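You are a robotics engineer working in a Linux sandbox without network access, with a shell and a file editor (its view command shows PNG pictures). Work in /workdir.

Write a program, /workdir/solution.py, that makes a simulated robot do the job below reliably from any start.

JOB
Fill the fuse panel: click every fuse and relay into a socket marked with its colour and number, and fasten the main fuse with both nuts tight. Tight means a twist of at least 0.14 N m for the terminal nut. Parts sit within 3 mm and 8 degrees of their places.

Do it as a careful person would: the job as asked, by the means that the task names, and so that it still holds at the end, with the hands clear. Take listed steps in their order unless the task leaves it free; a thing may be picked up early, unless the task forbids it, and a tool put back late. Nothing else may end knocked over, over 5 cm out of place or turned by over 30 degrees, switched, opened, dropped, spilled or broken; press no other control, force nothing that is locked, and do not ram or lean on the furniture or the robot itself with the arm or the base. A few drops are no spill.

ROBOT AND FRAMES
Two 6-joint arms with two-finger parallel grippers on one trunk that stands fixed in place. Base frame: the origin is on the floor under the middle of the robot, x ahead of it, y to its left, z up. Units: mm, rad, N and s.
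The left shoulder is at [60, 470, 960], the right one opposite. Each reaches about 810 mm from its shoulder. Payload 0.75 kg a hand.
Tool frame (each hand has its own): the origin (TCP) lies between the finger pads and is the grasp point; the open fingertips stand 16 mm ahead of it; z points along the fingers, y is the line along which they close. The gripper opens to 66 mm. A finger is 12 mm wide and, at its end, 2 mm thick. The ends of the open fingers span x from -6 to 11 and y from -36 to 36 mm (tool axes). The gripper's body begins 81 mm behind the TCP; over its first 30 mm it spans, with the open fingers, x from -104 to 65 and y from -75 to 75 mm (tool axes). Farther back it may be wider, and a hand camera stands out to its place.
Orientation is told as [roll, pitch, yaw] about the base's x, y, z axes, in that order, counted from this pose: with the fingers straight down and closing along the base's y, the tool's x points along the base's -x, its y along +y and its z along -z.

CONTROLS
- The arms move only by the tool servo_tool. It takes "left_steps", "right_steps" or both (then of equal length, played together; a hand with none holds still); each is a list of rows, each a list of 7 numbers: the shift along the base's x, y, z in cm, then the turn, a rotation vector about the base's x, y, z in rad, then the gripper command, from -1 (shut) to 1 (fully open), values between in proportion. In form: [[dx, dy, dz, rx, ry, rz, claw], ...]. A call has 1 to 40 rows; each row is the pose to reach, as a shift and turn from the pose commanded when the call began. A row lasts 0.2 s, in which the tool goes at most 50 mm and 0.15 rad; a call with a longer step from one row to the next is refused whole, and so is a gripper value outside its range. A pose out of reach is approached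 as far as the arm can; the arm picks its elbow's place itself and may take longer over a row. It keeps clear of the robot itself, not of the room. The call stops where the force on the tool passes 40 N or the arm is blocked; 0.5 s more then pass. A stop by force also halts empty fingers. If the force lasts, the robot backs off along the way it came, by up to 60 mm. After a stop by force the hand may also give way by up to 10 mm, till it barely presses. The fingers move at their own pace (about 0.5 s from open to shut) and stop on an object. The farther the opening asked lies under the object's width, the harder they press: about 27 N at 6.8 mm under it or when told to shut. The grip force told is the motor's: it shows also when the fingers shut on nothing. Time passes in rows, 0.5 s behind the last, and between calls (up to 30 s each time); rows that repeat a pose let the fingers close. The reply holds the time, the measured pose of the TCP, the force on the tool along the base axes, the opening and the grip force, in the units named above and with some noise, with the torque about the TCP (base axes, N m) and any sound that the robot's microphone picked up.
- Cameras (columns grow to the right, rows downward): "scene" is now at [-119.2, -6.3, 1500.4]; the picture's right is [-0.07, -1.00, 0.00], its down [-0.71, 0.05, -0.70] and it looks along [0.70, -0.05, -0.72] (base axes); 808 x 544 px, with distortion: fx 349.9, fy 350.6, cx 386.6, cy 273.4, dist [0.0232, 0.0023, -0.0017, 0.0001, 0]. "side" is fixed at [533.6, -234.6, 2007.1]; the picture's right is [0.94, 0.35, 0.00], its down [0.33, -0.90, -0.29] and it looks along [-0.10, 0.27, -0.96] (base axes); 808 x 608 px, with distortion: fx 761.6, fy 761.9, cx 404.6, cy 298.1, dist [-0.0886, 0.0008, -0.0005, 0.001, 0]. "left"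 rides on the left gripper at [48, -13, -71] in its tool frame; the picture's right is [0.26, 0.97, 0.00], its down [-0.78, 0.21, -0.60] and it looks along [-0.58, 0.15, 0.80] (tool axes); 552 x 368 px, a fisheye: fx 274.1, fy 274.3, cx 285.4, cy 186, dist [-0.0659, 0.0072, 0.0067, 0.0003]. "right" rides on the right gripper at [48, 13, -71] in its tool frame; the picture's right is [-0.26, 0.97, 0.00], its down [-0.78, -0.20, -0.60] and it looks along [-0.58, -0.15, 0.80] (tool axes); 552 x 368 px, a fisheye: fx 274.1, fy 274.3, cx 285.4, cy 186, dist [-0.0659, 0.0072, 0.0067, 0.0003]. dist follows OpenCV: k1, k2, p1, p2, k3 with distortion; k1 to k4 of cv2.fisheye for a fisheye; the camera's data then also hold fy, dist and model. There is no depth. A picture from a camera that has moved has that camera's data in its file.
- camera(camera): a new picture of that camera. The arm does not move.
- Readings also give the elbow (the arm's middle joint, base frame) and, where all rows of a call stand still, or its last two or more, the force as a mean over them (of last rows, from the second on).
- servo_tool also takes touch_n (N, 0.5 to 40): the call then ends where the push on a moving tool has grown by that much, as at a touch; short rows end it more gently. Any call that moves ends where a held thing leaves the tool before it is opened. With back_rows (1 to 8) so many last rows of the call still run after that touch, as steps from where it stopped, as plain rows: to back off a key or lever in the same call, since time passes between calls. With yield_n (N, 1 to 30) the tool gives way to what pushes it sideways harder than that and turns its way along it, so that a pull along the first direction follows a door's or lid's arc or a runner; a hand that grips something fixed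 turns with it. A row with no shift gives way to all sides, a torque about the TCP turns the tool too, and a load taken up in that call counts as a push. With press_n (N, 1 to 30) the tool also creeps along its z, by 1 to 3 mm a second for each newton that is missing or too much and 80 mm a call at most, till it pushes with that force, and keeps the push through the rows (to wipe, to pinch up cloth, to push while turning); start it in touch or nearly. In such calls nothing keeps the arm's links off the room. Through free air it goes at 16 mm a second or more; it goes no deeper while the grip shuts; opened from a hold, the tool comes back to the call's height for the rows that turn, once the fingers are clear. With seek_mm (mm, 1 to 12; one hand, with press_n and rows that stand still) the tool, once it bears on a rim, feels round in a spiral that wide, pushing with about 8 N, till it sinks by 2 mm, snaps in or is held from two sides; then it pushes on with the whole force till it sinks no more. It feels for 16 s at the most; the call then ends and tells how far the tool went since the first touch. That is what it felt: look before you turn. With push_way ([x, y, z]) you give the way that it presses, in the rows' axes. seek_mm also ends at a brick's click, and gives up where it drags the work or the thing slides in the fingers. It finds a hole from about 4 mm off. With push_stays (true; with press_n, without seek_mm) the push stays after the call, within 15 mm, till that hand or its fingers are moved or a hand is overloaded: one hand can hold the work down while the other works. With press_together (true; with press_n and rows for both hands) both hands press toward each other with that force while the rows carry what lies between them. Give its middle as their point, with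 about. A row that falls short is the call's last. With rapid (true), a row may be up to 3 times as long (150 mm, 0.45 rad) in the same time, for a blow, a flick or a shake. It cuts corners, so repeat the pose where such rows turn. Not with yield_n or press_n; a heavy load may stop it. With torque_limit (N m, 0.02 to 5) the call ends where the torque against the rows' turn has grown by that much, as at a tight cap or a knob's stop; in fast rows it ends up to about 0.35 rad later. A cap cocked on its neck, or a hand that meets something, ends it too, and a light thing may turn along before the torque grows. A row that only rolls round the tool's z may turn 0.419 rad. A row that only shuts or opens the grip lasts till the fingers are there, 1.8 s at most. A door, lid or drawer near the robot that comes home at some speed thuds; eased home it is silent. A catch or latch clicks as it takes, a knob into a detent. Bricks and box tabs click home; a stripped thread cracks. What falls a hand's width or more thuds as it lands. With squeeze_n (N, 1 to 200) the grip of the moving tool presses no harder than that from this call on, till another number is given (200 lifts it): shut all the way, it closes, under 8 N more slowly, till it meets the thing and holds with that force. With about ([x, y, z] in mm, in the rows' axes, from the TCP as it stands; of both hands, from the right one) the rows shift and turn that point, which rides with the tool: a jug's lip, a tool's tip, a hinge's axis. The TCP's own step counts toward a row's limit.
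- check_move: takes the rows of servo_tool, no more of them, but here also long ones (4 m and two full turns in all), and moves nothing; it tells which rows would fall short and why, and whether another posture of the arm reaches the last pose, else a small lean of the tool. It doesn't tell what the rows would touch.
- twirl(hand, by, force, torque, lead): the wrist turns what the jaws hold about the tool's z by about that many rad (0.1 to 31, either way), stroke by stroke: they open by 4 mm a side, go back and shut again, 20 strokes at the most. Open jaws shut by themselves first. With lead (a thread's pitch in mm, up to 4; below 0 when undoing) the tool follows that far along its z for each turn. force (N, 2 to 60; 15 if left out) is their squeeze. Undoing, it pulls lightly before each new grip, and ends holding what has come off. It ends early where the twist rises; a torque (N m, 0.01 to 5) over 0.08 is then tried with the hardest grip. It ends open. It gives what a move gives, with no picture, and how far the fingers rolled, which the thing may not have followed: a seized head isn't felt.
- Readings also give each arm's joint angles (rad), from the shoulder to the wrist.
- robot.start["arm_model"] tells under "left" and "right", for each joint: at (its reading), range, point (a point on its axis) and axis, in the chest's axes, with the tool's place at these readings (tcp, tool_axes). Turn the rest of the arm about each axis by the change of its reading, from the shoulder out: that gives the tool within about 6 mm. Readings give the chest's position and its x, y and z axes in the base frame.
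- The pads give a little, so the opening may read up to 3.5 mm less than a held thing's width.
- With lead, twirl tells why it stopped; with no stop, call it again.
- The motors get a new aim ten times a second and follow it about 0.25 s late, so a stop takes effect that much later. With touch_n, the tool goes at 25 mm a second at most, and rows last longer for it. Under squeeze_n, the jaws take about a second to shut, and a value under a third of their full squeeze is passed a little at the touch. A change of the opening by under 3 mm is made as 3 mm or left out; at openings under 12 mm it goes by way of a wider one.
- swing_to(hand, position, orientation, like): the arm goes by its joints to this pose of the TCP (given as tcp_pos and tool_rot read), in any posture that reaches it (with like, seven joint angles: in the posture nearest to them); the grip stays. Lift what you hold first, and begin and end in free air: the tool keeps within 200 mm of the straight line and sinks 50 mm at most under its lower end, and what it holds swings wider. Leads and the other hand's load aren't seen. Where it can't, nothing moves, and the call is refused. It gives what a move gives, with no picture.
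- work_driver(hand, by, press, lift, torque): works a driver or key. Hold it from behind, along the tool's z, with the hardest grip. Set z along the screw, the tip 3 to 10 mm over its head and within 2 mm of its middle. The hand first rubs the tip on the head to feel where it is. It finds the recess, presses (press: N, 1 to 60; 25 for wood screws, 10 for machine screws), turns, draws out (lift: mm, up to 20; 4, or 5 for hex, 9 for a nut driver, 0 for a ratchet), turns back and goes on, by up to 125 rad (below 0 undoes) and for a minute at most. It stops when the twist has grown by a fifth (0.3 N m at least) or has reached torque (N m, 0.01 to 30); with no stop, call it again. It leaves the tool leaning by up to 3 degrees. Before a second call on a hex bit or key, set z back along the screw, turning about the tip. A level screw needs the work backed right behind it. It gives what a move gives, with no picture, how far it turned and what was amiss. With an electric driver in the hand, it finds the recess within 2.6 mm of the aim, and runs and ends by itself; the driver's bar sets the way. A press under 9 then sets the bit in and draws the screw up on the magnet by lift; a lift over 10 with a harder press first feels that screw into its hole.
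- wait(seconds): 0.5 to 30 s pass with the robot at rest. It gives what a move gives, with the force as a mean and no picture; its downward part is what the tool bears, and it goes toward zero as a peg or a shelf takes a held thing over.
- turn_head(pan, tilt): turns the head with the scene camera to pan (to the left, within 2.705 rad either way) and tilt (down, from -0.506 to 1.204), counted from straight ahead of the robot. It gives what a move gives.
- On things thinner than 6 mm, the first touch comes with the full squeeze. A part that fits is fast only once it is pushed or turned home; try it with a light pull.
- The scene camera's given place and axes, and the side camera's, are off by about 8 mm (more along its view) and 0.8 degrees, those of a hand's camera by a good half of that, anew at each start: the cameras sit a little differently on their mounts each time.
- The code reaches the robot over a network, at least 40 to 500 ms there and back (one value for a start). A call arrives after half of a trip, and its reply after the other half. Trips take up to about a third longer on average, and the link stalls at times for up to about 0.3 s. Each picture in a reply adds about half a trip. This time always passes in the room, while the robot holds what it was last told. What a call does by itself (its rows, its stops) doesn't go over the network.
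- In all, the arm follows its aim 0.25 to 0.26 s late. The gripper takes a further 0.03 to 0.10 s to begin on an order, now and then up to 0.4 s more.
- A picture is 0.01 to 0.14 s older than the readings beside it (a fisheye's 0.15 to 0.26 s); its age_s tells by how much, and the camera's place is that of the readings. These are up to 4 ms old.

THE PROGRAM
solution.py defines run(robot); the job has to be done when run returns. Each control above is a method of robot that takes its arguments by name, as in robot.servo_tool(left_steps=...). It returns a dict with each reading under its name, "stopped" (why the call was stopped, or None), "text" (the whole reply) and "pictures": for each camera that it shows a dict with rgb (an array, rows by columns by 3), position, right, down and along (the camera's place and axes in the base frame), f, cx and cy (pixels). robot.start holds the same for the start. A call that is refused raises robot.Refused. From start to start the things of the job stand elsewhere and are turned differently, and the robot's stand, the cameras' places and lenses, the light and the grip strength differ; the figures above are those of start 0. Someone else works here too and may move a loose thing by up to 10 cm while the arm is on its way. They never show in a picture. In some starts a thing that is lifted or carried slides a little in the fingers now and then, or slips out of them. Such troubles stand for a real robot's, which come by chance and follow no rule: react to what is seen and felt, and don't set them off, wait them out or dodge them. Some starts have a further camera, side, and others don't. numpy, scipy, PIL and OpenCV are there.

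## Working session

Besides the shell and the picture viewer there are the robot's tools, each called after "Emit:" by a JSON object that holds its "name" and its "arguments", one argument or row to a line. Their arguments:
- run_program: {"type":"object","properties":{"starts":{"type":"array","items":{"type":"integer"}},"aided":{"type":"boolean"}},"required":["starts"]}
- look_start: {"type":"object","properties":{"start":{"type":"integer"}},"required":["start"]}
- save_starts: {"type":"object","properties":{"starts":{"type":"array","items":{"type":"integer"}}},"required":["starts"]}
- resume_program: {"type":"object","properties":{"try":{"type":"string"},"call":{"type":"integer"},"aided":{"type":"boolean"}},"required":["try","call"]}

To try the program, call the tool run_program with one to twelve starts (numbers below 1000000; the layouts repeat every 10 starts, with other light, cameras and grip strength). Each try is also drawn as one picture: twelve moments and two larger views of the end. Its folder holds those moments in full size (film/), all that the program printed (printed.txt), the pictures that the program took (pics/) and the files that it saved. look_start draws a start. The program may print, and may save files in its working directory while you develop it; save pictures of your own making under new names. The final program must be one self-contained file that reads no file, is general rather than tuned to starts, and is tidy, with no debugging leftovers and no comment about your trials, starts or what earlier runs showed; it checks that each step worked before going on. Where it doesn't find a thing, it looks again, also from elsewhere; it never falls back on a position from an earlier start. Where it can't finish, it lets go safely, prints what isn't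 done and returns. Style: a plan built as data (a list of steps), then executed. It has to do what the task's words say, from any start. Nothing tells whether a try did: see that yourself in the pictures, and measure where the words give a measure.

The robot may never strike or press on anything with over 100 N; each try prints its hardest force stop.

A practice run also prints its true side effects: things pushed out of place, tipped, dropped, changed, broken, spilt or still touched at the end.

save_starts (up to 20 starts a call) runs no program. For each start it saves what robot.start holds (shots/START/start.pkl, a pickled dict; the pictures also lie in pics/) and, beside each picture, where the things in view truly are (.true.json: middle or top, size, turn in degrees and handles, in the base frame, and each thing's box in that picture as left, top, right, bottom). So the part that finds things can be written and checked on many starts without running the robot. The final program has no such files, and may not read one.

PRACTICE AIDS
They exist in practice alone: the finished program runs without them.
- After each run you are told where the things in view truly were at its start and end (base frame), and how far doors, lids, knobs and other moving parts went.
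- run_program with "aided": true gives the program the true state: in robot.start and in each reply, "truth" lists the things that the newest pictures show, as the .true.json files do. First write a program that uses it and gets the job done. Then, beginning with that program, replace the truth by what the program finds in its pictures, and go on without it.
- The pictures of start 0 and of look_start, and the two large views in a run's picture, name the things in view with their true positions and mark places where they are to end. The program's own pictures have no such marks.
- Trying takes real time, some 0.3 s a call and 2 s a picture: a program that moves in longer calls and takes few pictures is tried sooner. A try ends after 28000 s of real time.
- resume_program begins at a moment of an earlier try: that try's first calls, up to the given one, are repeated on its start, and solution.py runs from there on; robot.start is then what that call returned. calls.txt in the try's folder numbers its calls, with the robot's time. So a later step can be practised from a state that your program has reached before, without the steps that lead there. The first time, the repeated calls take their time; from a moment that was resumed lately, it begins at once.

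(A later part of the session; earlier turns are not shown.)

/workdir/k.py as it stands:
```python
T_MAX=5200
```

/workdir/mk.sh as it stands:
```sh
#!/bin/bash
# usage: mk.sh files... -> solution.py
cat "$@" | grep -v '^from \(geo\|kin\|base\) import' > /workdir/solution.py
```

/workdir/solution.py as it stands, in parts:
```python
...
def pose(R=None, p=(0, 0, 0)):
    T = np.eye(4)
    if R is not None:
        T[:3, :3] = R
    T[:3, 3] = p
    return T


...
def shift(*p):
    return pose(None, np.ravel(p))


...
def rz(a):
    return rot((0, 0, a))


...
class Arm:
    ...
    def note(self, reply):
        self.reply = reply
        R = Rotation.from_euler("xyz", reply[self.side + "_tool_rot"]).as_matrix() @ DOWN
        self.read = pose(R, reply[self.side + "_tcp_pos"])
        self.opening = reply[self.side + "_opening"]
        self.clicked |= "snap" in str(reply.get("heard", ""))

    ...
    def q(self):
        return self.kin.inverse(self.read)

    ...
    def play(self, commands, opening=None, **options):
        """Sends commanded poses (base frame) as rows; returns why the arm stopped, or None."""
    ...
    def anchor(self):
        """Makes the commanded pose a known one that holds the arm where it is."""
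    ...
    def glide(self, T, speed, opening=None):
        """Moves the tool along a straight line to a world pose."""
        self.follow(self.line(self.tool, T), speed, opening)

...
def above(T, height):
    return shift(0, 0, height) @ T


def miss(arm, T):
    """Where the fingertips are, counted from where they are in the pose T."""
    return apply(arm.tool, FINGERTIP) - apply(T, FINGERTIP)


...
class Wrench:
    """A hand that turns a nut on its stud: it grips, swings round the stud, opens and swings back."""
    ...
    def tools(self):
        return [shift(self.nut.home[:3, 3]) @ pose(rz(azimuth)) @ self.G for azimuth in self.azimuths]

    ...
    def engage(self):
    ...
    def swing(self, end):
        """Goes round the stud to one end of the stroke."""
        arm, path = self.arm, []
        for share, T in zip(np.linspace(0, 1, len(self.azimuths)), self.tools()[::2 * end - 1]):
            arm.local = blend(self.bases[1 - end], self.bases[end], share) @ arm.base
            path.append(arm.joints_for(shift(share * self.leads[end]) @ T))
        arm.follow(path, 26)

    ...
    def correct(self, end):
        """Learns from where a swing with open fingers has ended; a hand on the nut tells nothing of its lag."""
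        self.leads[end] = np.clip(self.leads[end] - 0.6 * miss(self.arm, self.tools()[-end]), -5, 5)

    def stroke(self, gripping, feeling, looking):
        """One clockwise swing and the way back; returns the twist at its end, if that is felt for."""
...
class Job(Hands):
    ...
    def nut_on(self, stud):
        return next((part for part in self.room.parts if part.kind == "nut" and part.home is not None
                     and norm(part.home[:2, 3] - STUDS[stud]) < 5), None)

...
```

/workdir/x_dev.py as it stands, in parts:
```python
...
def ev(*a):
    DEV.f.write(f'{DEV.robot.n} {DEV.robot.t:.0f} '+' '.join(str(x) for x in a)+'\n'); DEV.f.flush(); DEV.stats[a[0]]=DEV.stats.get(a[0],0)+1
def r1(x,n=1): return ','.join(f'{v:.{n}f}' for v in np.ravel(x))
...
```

View /workdir/v/nuts35.png

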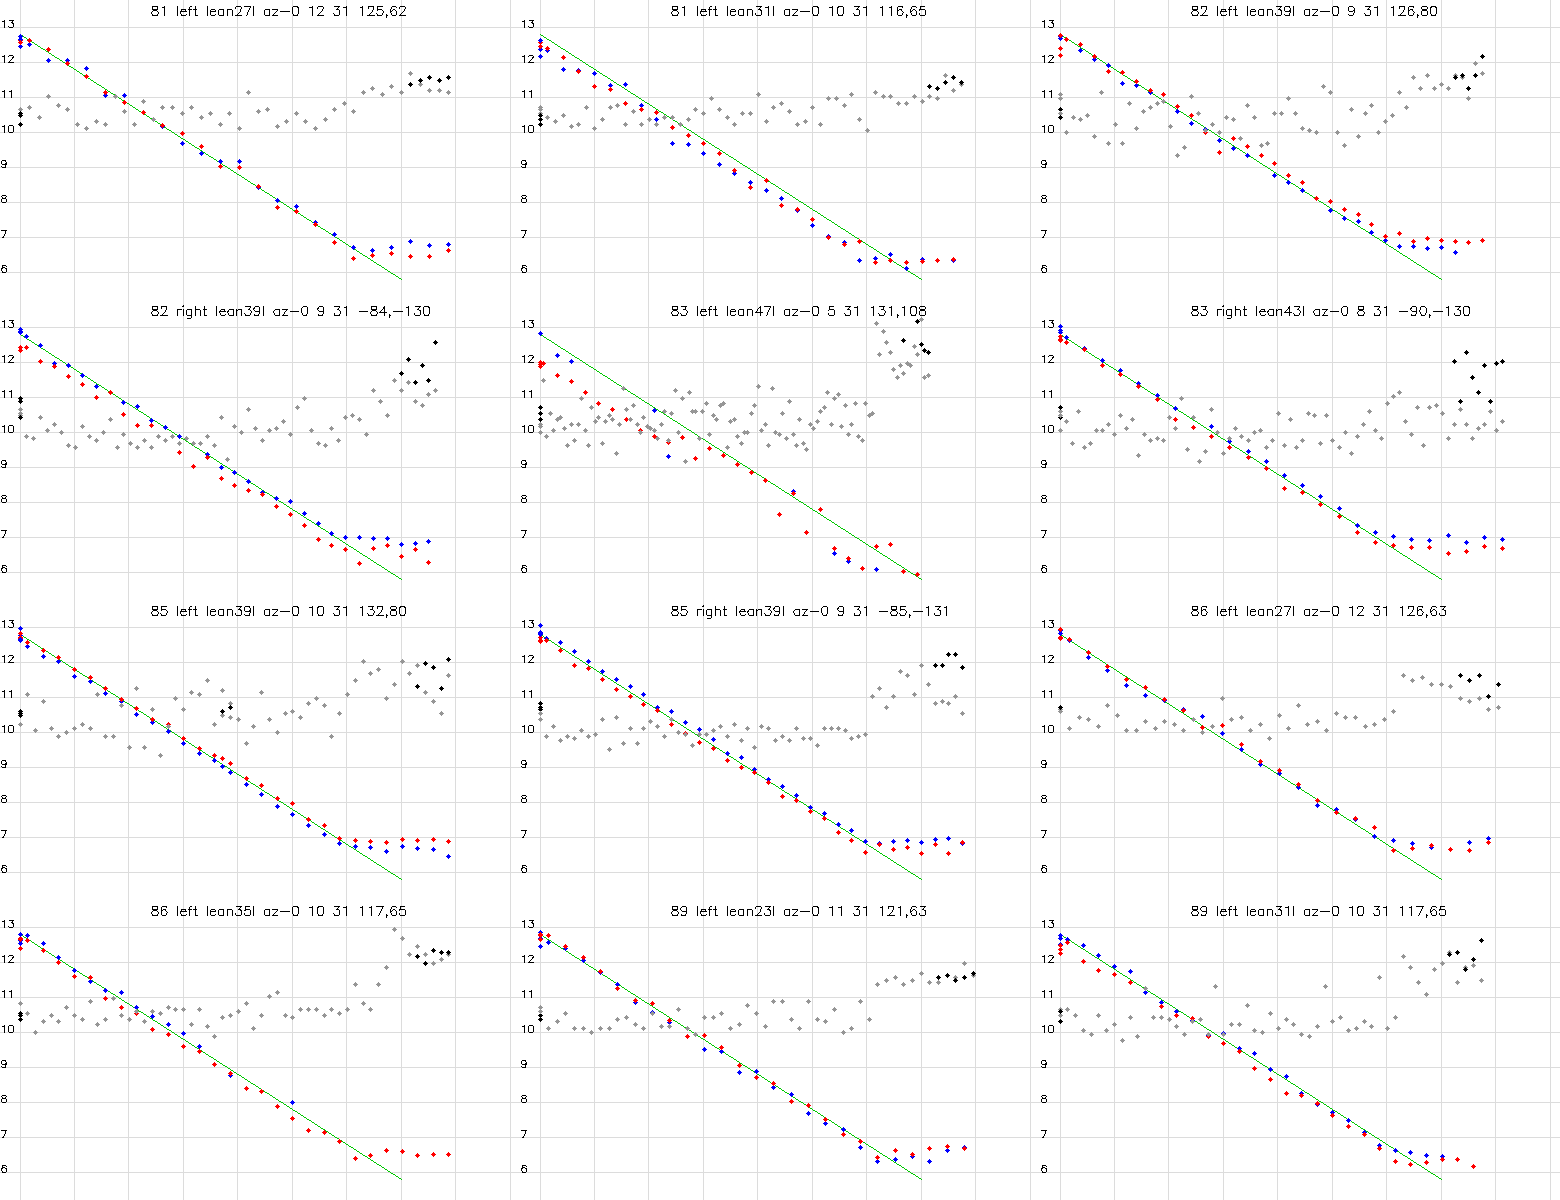

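View /workdir/v/o.png

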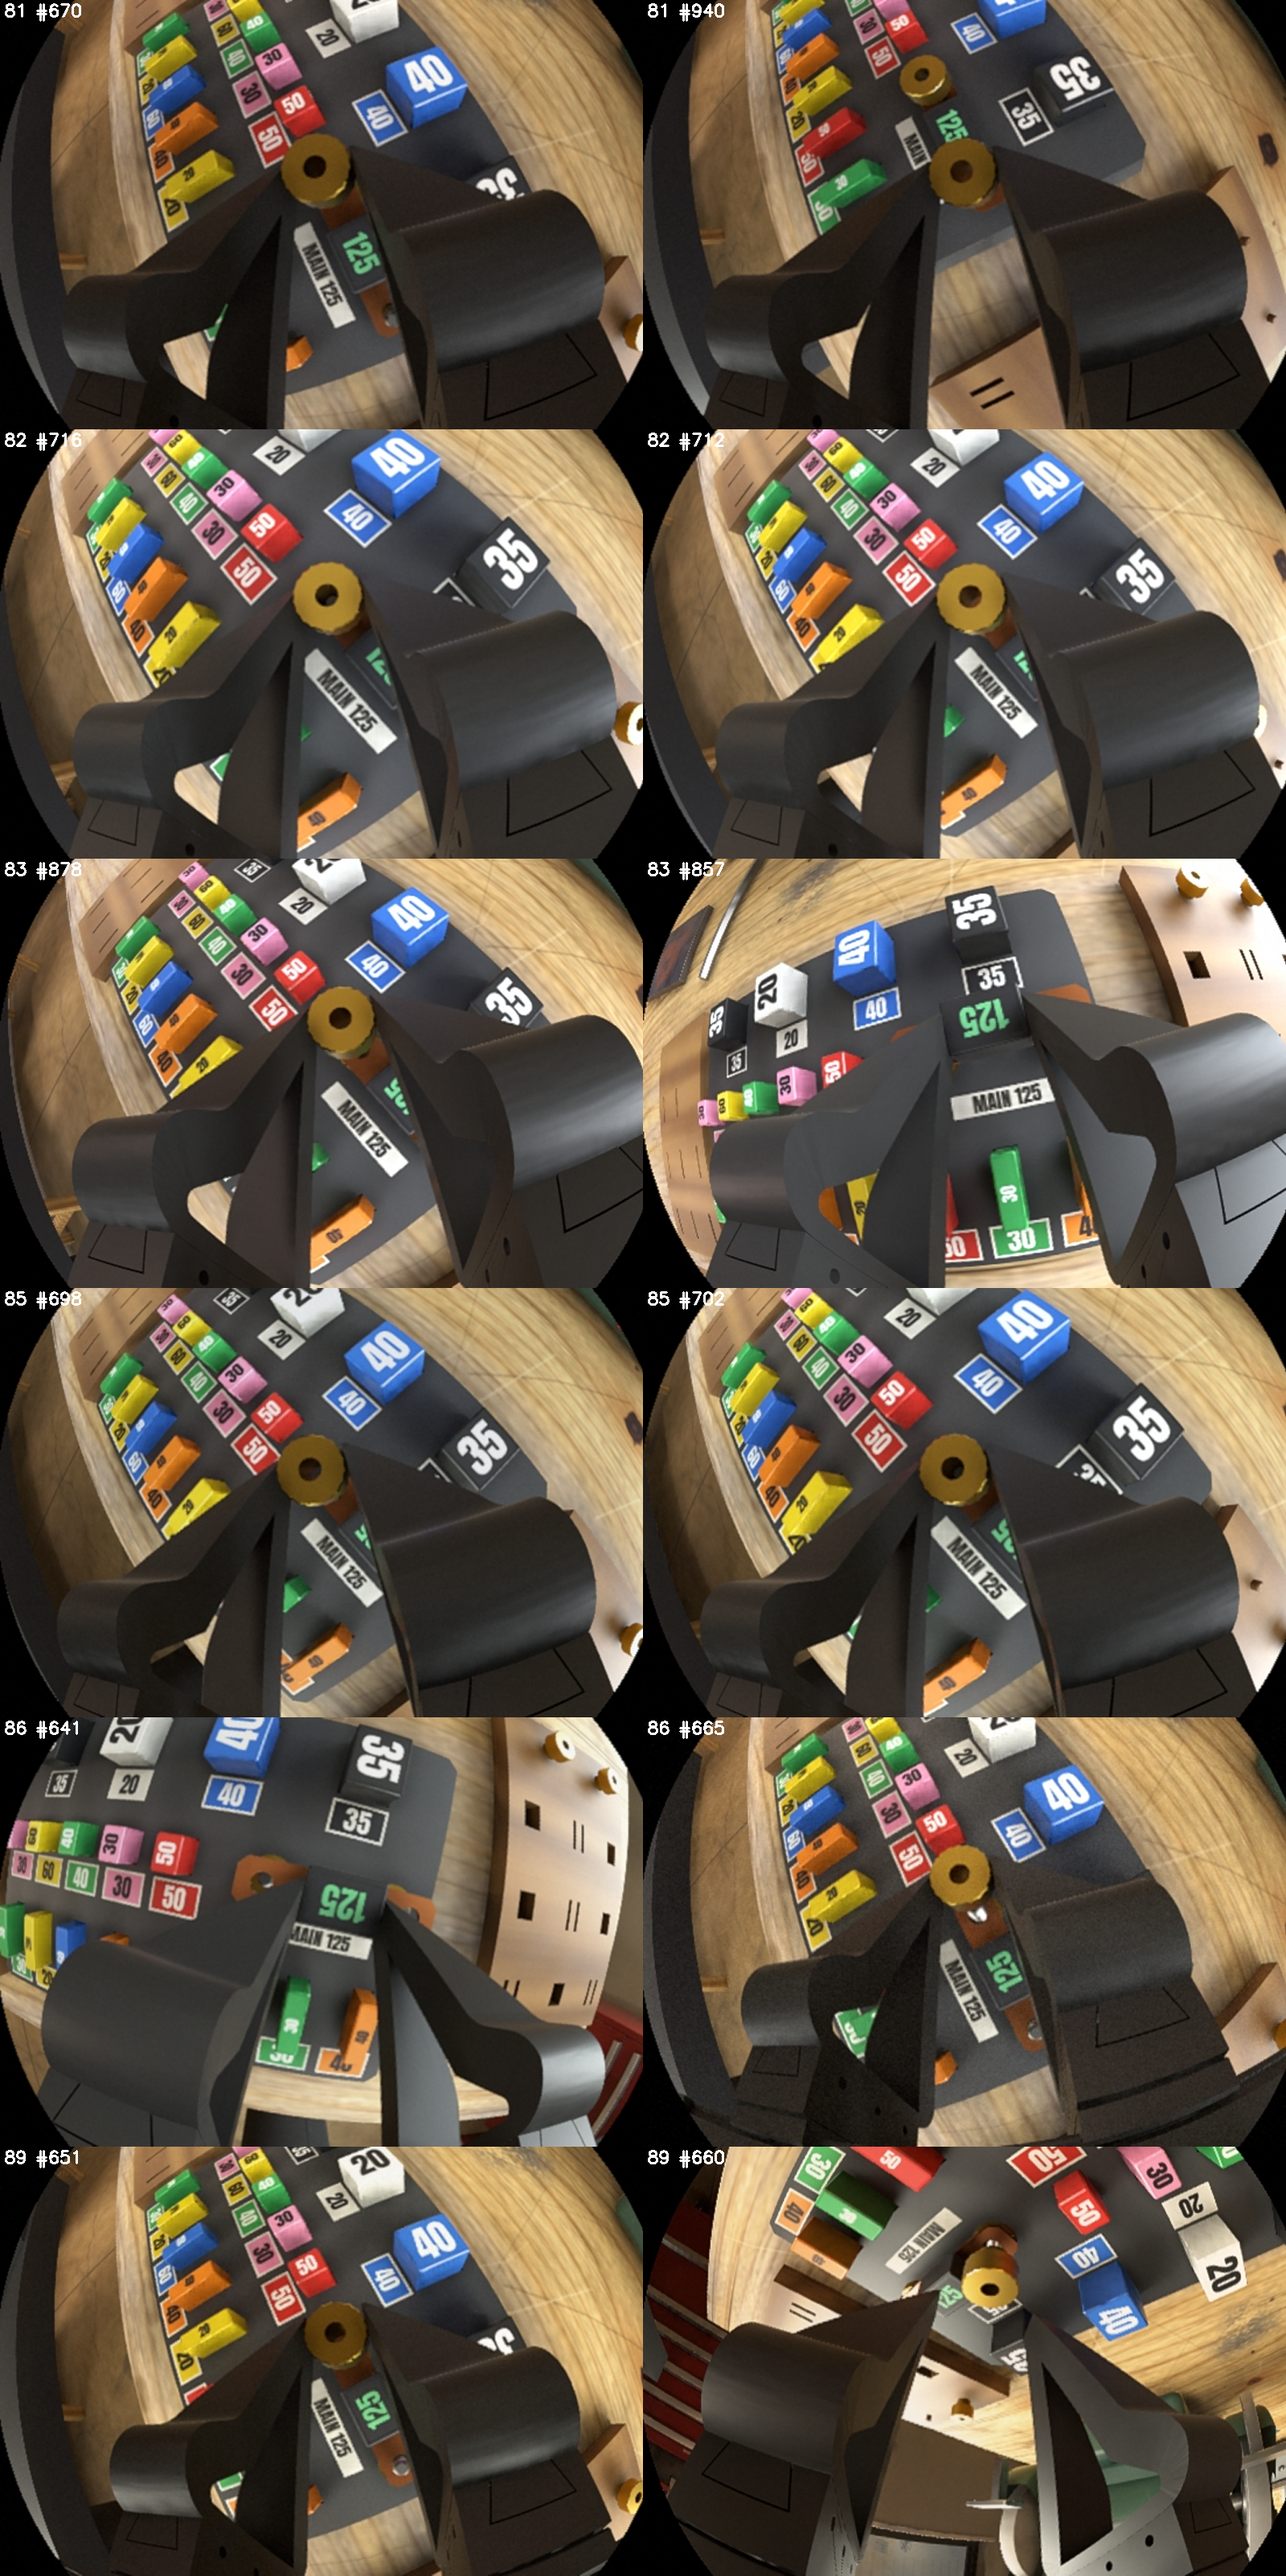

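```bash
cd /workdir && cp -r src src_035 && cat > x_exp.py <<'E'

# ---- experiment: slip torque of the fingers on a seated nut
def _mz(arm): return -np.dot(arm.reply[arm.side+"_moment"],arm.read[:3,2])
def experiment(job,stud):
    nut=job.nut_on(stud); w=Wrench(job,nut); arm=w.arm; G0=w.G
    for depth,up in ((0,0),(2.5,1.0),(4.5,2.0),(0,0)):
        w.G=shift(0,0,up)@G0@shift(0,0,depth); ev('VARIANT',depth,up)
        try:
            w.engage()
            for _ in range(2): w.stroke(False,True,True)
            for grip,limit in [(False,.03),(False,.08)]+[(True,l) for l in (.14,.18,.22,.27,.33,.4)]:
                if grip: arm.grip(0)
                c,m0,q0=arm.command,_mz(arm),arm.q[5]
                stopped=arm.play([c@pose(rz(a)) for a in (.03,.06,.09,.12,.15,.18)],torque_limit=limit)
                m1,q1=_mz(arm),arm.q[5]; arm.note(job.robot.wait(seconds=1.5)); m2=_mz(arm)
                ev('ROLL',grip,limit,'STOPPED' if stopped else 'ran','%.2f %.2f %.2f'%(m0,m1,m2),'dq%.3f'%(q1-q0),'op',arm.opening,r1(miss(arm,w.tools()[0])),(stopped or '')[:110])
                if stopped: arm.anchor()
                arm.grip(w.opening); w.swing(0); w.correct(0)
                if grip and not stopped and limit>.2: break
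            for grip,limit in [(False,.05)]+[(True,l) for l in (.14,.18,.22,.27,.33,.4)]:
                if grip: arm.grip(0)
                plain=arm.play; arm.play=lambda c,o=None:plain(c,o,torque_limit=limit); stopped=None
                try: w.swing(1)
                except Trouble as t: stopped=str(t)
                del arm.play
                ev('SWING',grip,limit,'STOPPED' if stopped else 'ran','%.2f'%_mz(arm),'op',arm.opening,(stopped or '')[26:140])
                arm.grip(w.opening); w.swing(0); w.correct(0)
                if grip and not stopped and limit>.2: break
            for _ in range(4): w.stroke(True,True,False)
        except Trouble as t:
            arm.anchor(); arm.grip(w.opening)
        arm.glide(above(arm.tool,25),8)
PLAN=PLAN[:4]+[PLAN[5],(False,[("fasten nut 1",Job.fasten,0),("experiment",experiment,0)])]
E
./mk.sh src/*.py x_dev.py k.py x_exp.py; python3 -c "import ast;ast.parse(open('solution.py').read())"; sed 's#^rb=F2#exec(open("/workdir/x_exp.py").read(),G); F2.wait=lambda s,**k:s.rep()\nrb=F2#' t31.py > t89.py; timeout 200 python3 t89.py 1 | tail -3; grep -E "CRASH|ROLL|SWING|VARIANT|FAILED" -A0 /tmp/fk/ev.txt | head -14
```

```text
Nut 1 is down, and holds against 0.27 N m.
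169 MB 9 steps 994 s 7 real {'press': 2, 'VARIANT': 4, 'ROLL': 20, 'SWING': 16}
237 432 VARIANT 0 0
--
252 455 ROLL False 0.03 ran 0.00 0.00 0.00 dq0.180 op 31.0 0.4,0.1,0.1 
256 462 ROLL False 0.08 ran 0.00 0.00 0.00 dq0.180 op 31.0 0.4,0.1,0.1 
261 471 ROLL True 0.14 ran 0.26 0.26 0.00 dq0.180 op 18.8 0.4,0.1,0.1 
266 480 ROLL True 0.18 ran 0.26 0.26 0.00 dq0.180 op 18.8 0.4,0.1,0.1 
271 489 ROLL True 0.22 ran 0.26 0.26 0.00 dq0.180 op 18.8 0.4,0.1,0.1 
274 498 SWING False 0.05 ran 0.00 op 31.0 
278 507 SWING True 0.14 ran 0.28 op 18.8 
282 516 SWING True 0.18 ran 0.28 op 18.8 
286 525 SWING True 0.22 ran 0.28 op 18.8 
--
309 571 VARIANT 2.5 1.0
--
```

Emit:
{"name": "run_program", "arguments": {
  "starts": [81,82],
  "aided": true
}}

```text
start 81: the program ran to its end; ended at 1644 s after 766 calls; force stops 0; side effects: none; picture: runs/036_start81/film.png
truly, at the start (base frame, mm): main fuse middle [600.0, 379.0, 821.0], turned 1.0 degrees; green blade fuse middle [363.0, 236.0, 804.0], turned 35.0 degrees; yellow blade fuse middle [522.0, 490.0, 804.0], turned 170.0 degrees; blue blade fuse middle [536.0, 434.0, 804.0], turned 33.0 degrees; orange blade fuse middle [353.0, 279.0, 804.0], turned 100.0 degrees; yellow blade fuse middle [465.0, 481.0, 804.0], turned -7.0 degrees; red blade fuse middle [625.0, 430.0, 804.0], turned -64.0 degrees; green blade fuse middle [391.0, 519.0, 804.0], turned 133.0 degrees; orange blade fuse middle [619.0, 220.0, 804.0], turned -150.0 degrees; pink cartridge fuse middle [496.0, -53.0, 819.0], turned -80.0 degrees; yellow cartridge fuse middle [566.0, -138.0, 819.0], turned -80.0 degrees; green cartridge fuse middle [451.0, -109.0, 819.0], turned -80.0 degrees; pink cartridge fuse middle [512.0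, -147.0, 819.0], turned -80.0 degrees; red cartridge fuse middle [550.0, -44.0, 819.0], turned -80.0 degrees; black relay middle [459.0, -156.0, 825.0], turned -80.0 degrees; white relay middle [558.0, -91.0, 825.0], turned -80.0 degrees
truly, at the end (base frame, mm): main fuse middle [482.0, 56.0, 840.0], turned -91.0 degrees; green blade fuse middle [363.0, 236.0, 804.0], turned 35.0 degrees; yellow blade fuse middle [522.0, 490.0, 804.0], turned 170.0 degrees; blue blade fuse middle [536.0, 434.0, 804.0], turned 33.0 degrees; orange blade fuse middle [353.0, 279.0, 804.0], turned 100.0 degrees; yellow blade fuse middle [465.0, 481.0, 804.0], turned -7.0 degrees; red blade fuse middle [625.0, 430.0, 804.0], turned -64.0 degrees; green blade fuse middle [391.0, 519.0, 804.0], turned 133.0 degrees; orange blade fuse middle [619.0, 220.0, 804.0], turned -150.0 degrees; pink cartridge fuse middle [496.0, -53.0, 819.0], turned -80.0 degrees; yellow cartridge fuse middle [565.0, -138.0, 819.0], turned -80.0 degrees; green cartridge fuse middle [451.0, -109.0, 819.0], turned -80.0 degrees; pink cartridge fuse middle [512.0, -147.0, 819.0], turned -80.0 degrees; red cartridge fuse middle [549.0, -44.0, 819.0], turned -80.0 degrees; black relay middle [459.0, -156.0, 825.0], turned -80.0 degrees; white relay middle [557.0, -91.0, 825.0], turned -80.0 degrees
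Nut 1 is down, and holds against 0.19 N m.
299 MB 9 steps 1643 s 2062 real {'press': 2, 'VARIANT': 4, 'ROLL': 31, 'STOP': 24, 'SWING': 16, 'TROUBLE': 5}

start 82: the program ran to its end; ended at 1527 s after 817 calls; force stops 0; side effects: none; picture: runs/036_start82/film.png
truly, at the start (base frame, mm): main fuse middle [575.0, 271.0, 826.0], turned -113.0 degrees; green blade fuse middle [582.0, 379.0, 804.0], turned 13.0 degrees; yellow blade fuse middle [645.0, 203.0, 804.0], turned 95.0 degrees; blue blade fuse middle [493.0, 454.0, 804.0], turned 178.0 degrees; orange blade fuse middle [509.0, 400.0, 804.0], turned -147.0 degrees; yellow blade fuse middle [637.0, 438.0, 804.0], turned -42.0 degrees; red blade fuse middle [450.0, 373.0, 804.0], turned 5.0 degrees; green blade fuse middle [662.0, 327.0, 804.0], turned 114.0 degrees; orange blade fuse middle [659.0, 143.0, 804.0], turned 50.0 degrees; pink cartridge fuse middle [497.0, -101.0, 819.0], turned -78.0 degrees; yellow cartridge fuse middle [570.0, -184.0, 819.0], turned -78.0 degrees; green cartridge fuse middle [455.0, -160.0, 819.0], turned -78.0 degrees; pink cartridge fuse middle [517.0, -195.0, 819.0], turned -78.0 degrees; red cartridge fuse middle [550.0, -90.0, 819.0], turned -78.0 degrees; black relay middle [465.0, -206.0, 825.0], turned -78.0 degrees; white relay middle [560.0, -137.0, 825.0], turned -78.0 degrees
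truly, at the end (base frame, mm): main fuse middle [532.0, 6.0, 840.0], turned 88.0 degrees; green blade fuse middle [582.0, 379.0, 804.0], turned 13.0 degrees; yellow blade fuse middle [645.0, 203.0, 804.0], turned 95.0 degrees; blue blade fuse middle [493.0, 454.0, 804.0], turned 178.0 degrees; orange blade fuse middle [509.0, 400.0, 804.0], turned -147.0 degrees; yellow blade fuse middle [637.0, 438.0, 804.0], turned -42.0 degrees; red blade fuse middle [450.0, 373.0, 804.0], turned 5.0 degrees; green blade fuse middle [662.0, 327.0, 804.0], turned 114.0 degrees; orange blade fuse middle [659.0, 143.0, 804.0], turned 50.0 degrees; pink cartridge fuse middle [497.0, -101.0, 819.0], turned -78.0 degrees; yellow cartridge fuse middle [570.0, -184.0, 819.0], turned -78.0 degrees; green cartridge fuse middle [455.0, -160.0, 819.0], turned -78.0 degrees; pink cartridge fuse middle [517.0, -195.0, 819.0], turned -78.0 degrees; red cartridge fuse middle [550.0, -90.0, 819.0], turned -78.0 degrees; black relay middle [465.0, -206.0, 825.0], turned -78.0 degrees; white relay middle [560.0, -137.0, 825.0], turned -78.0 degrees
Nut 1 is down, and holds against 0.15 N m.
298 MB 9 steps 1527 s 1955 real {'press': 2, 'VARIANT': 4, 'ROLL': 29, 'STOP': 19, 'SWING': 16, 'TROUBLE': 2}
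```

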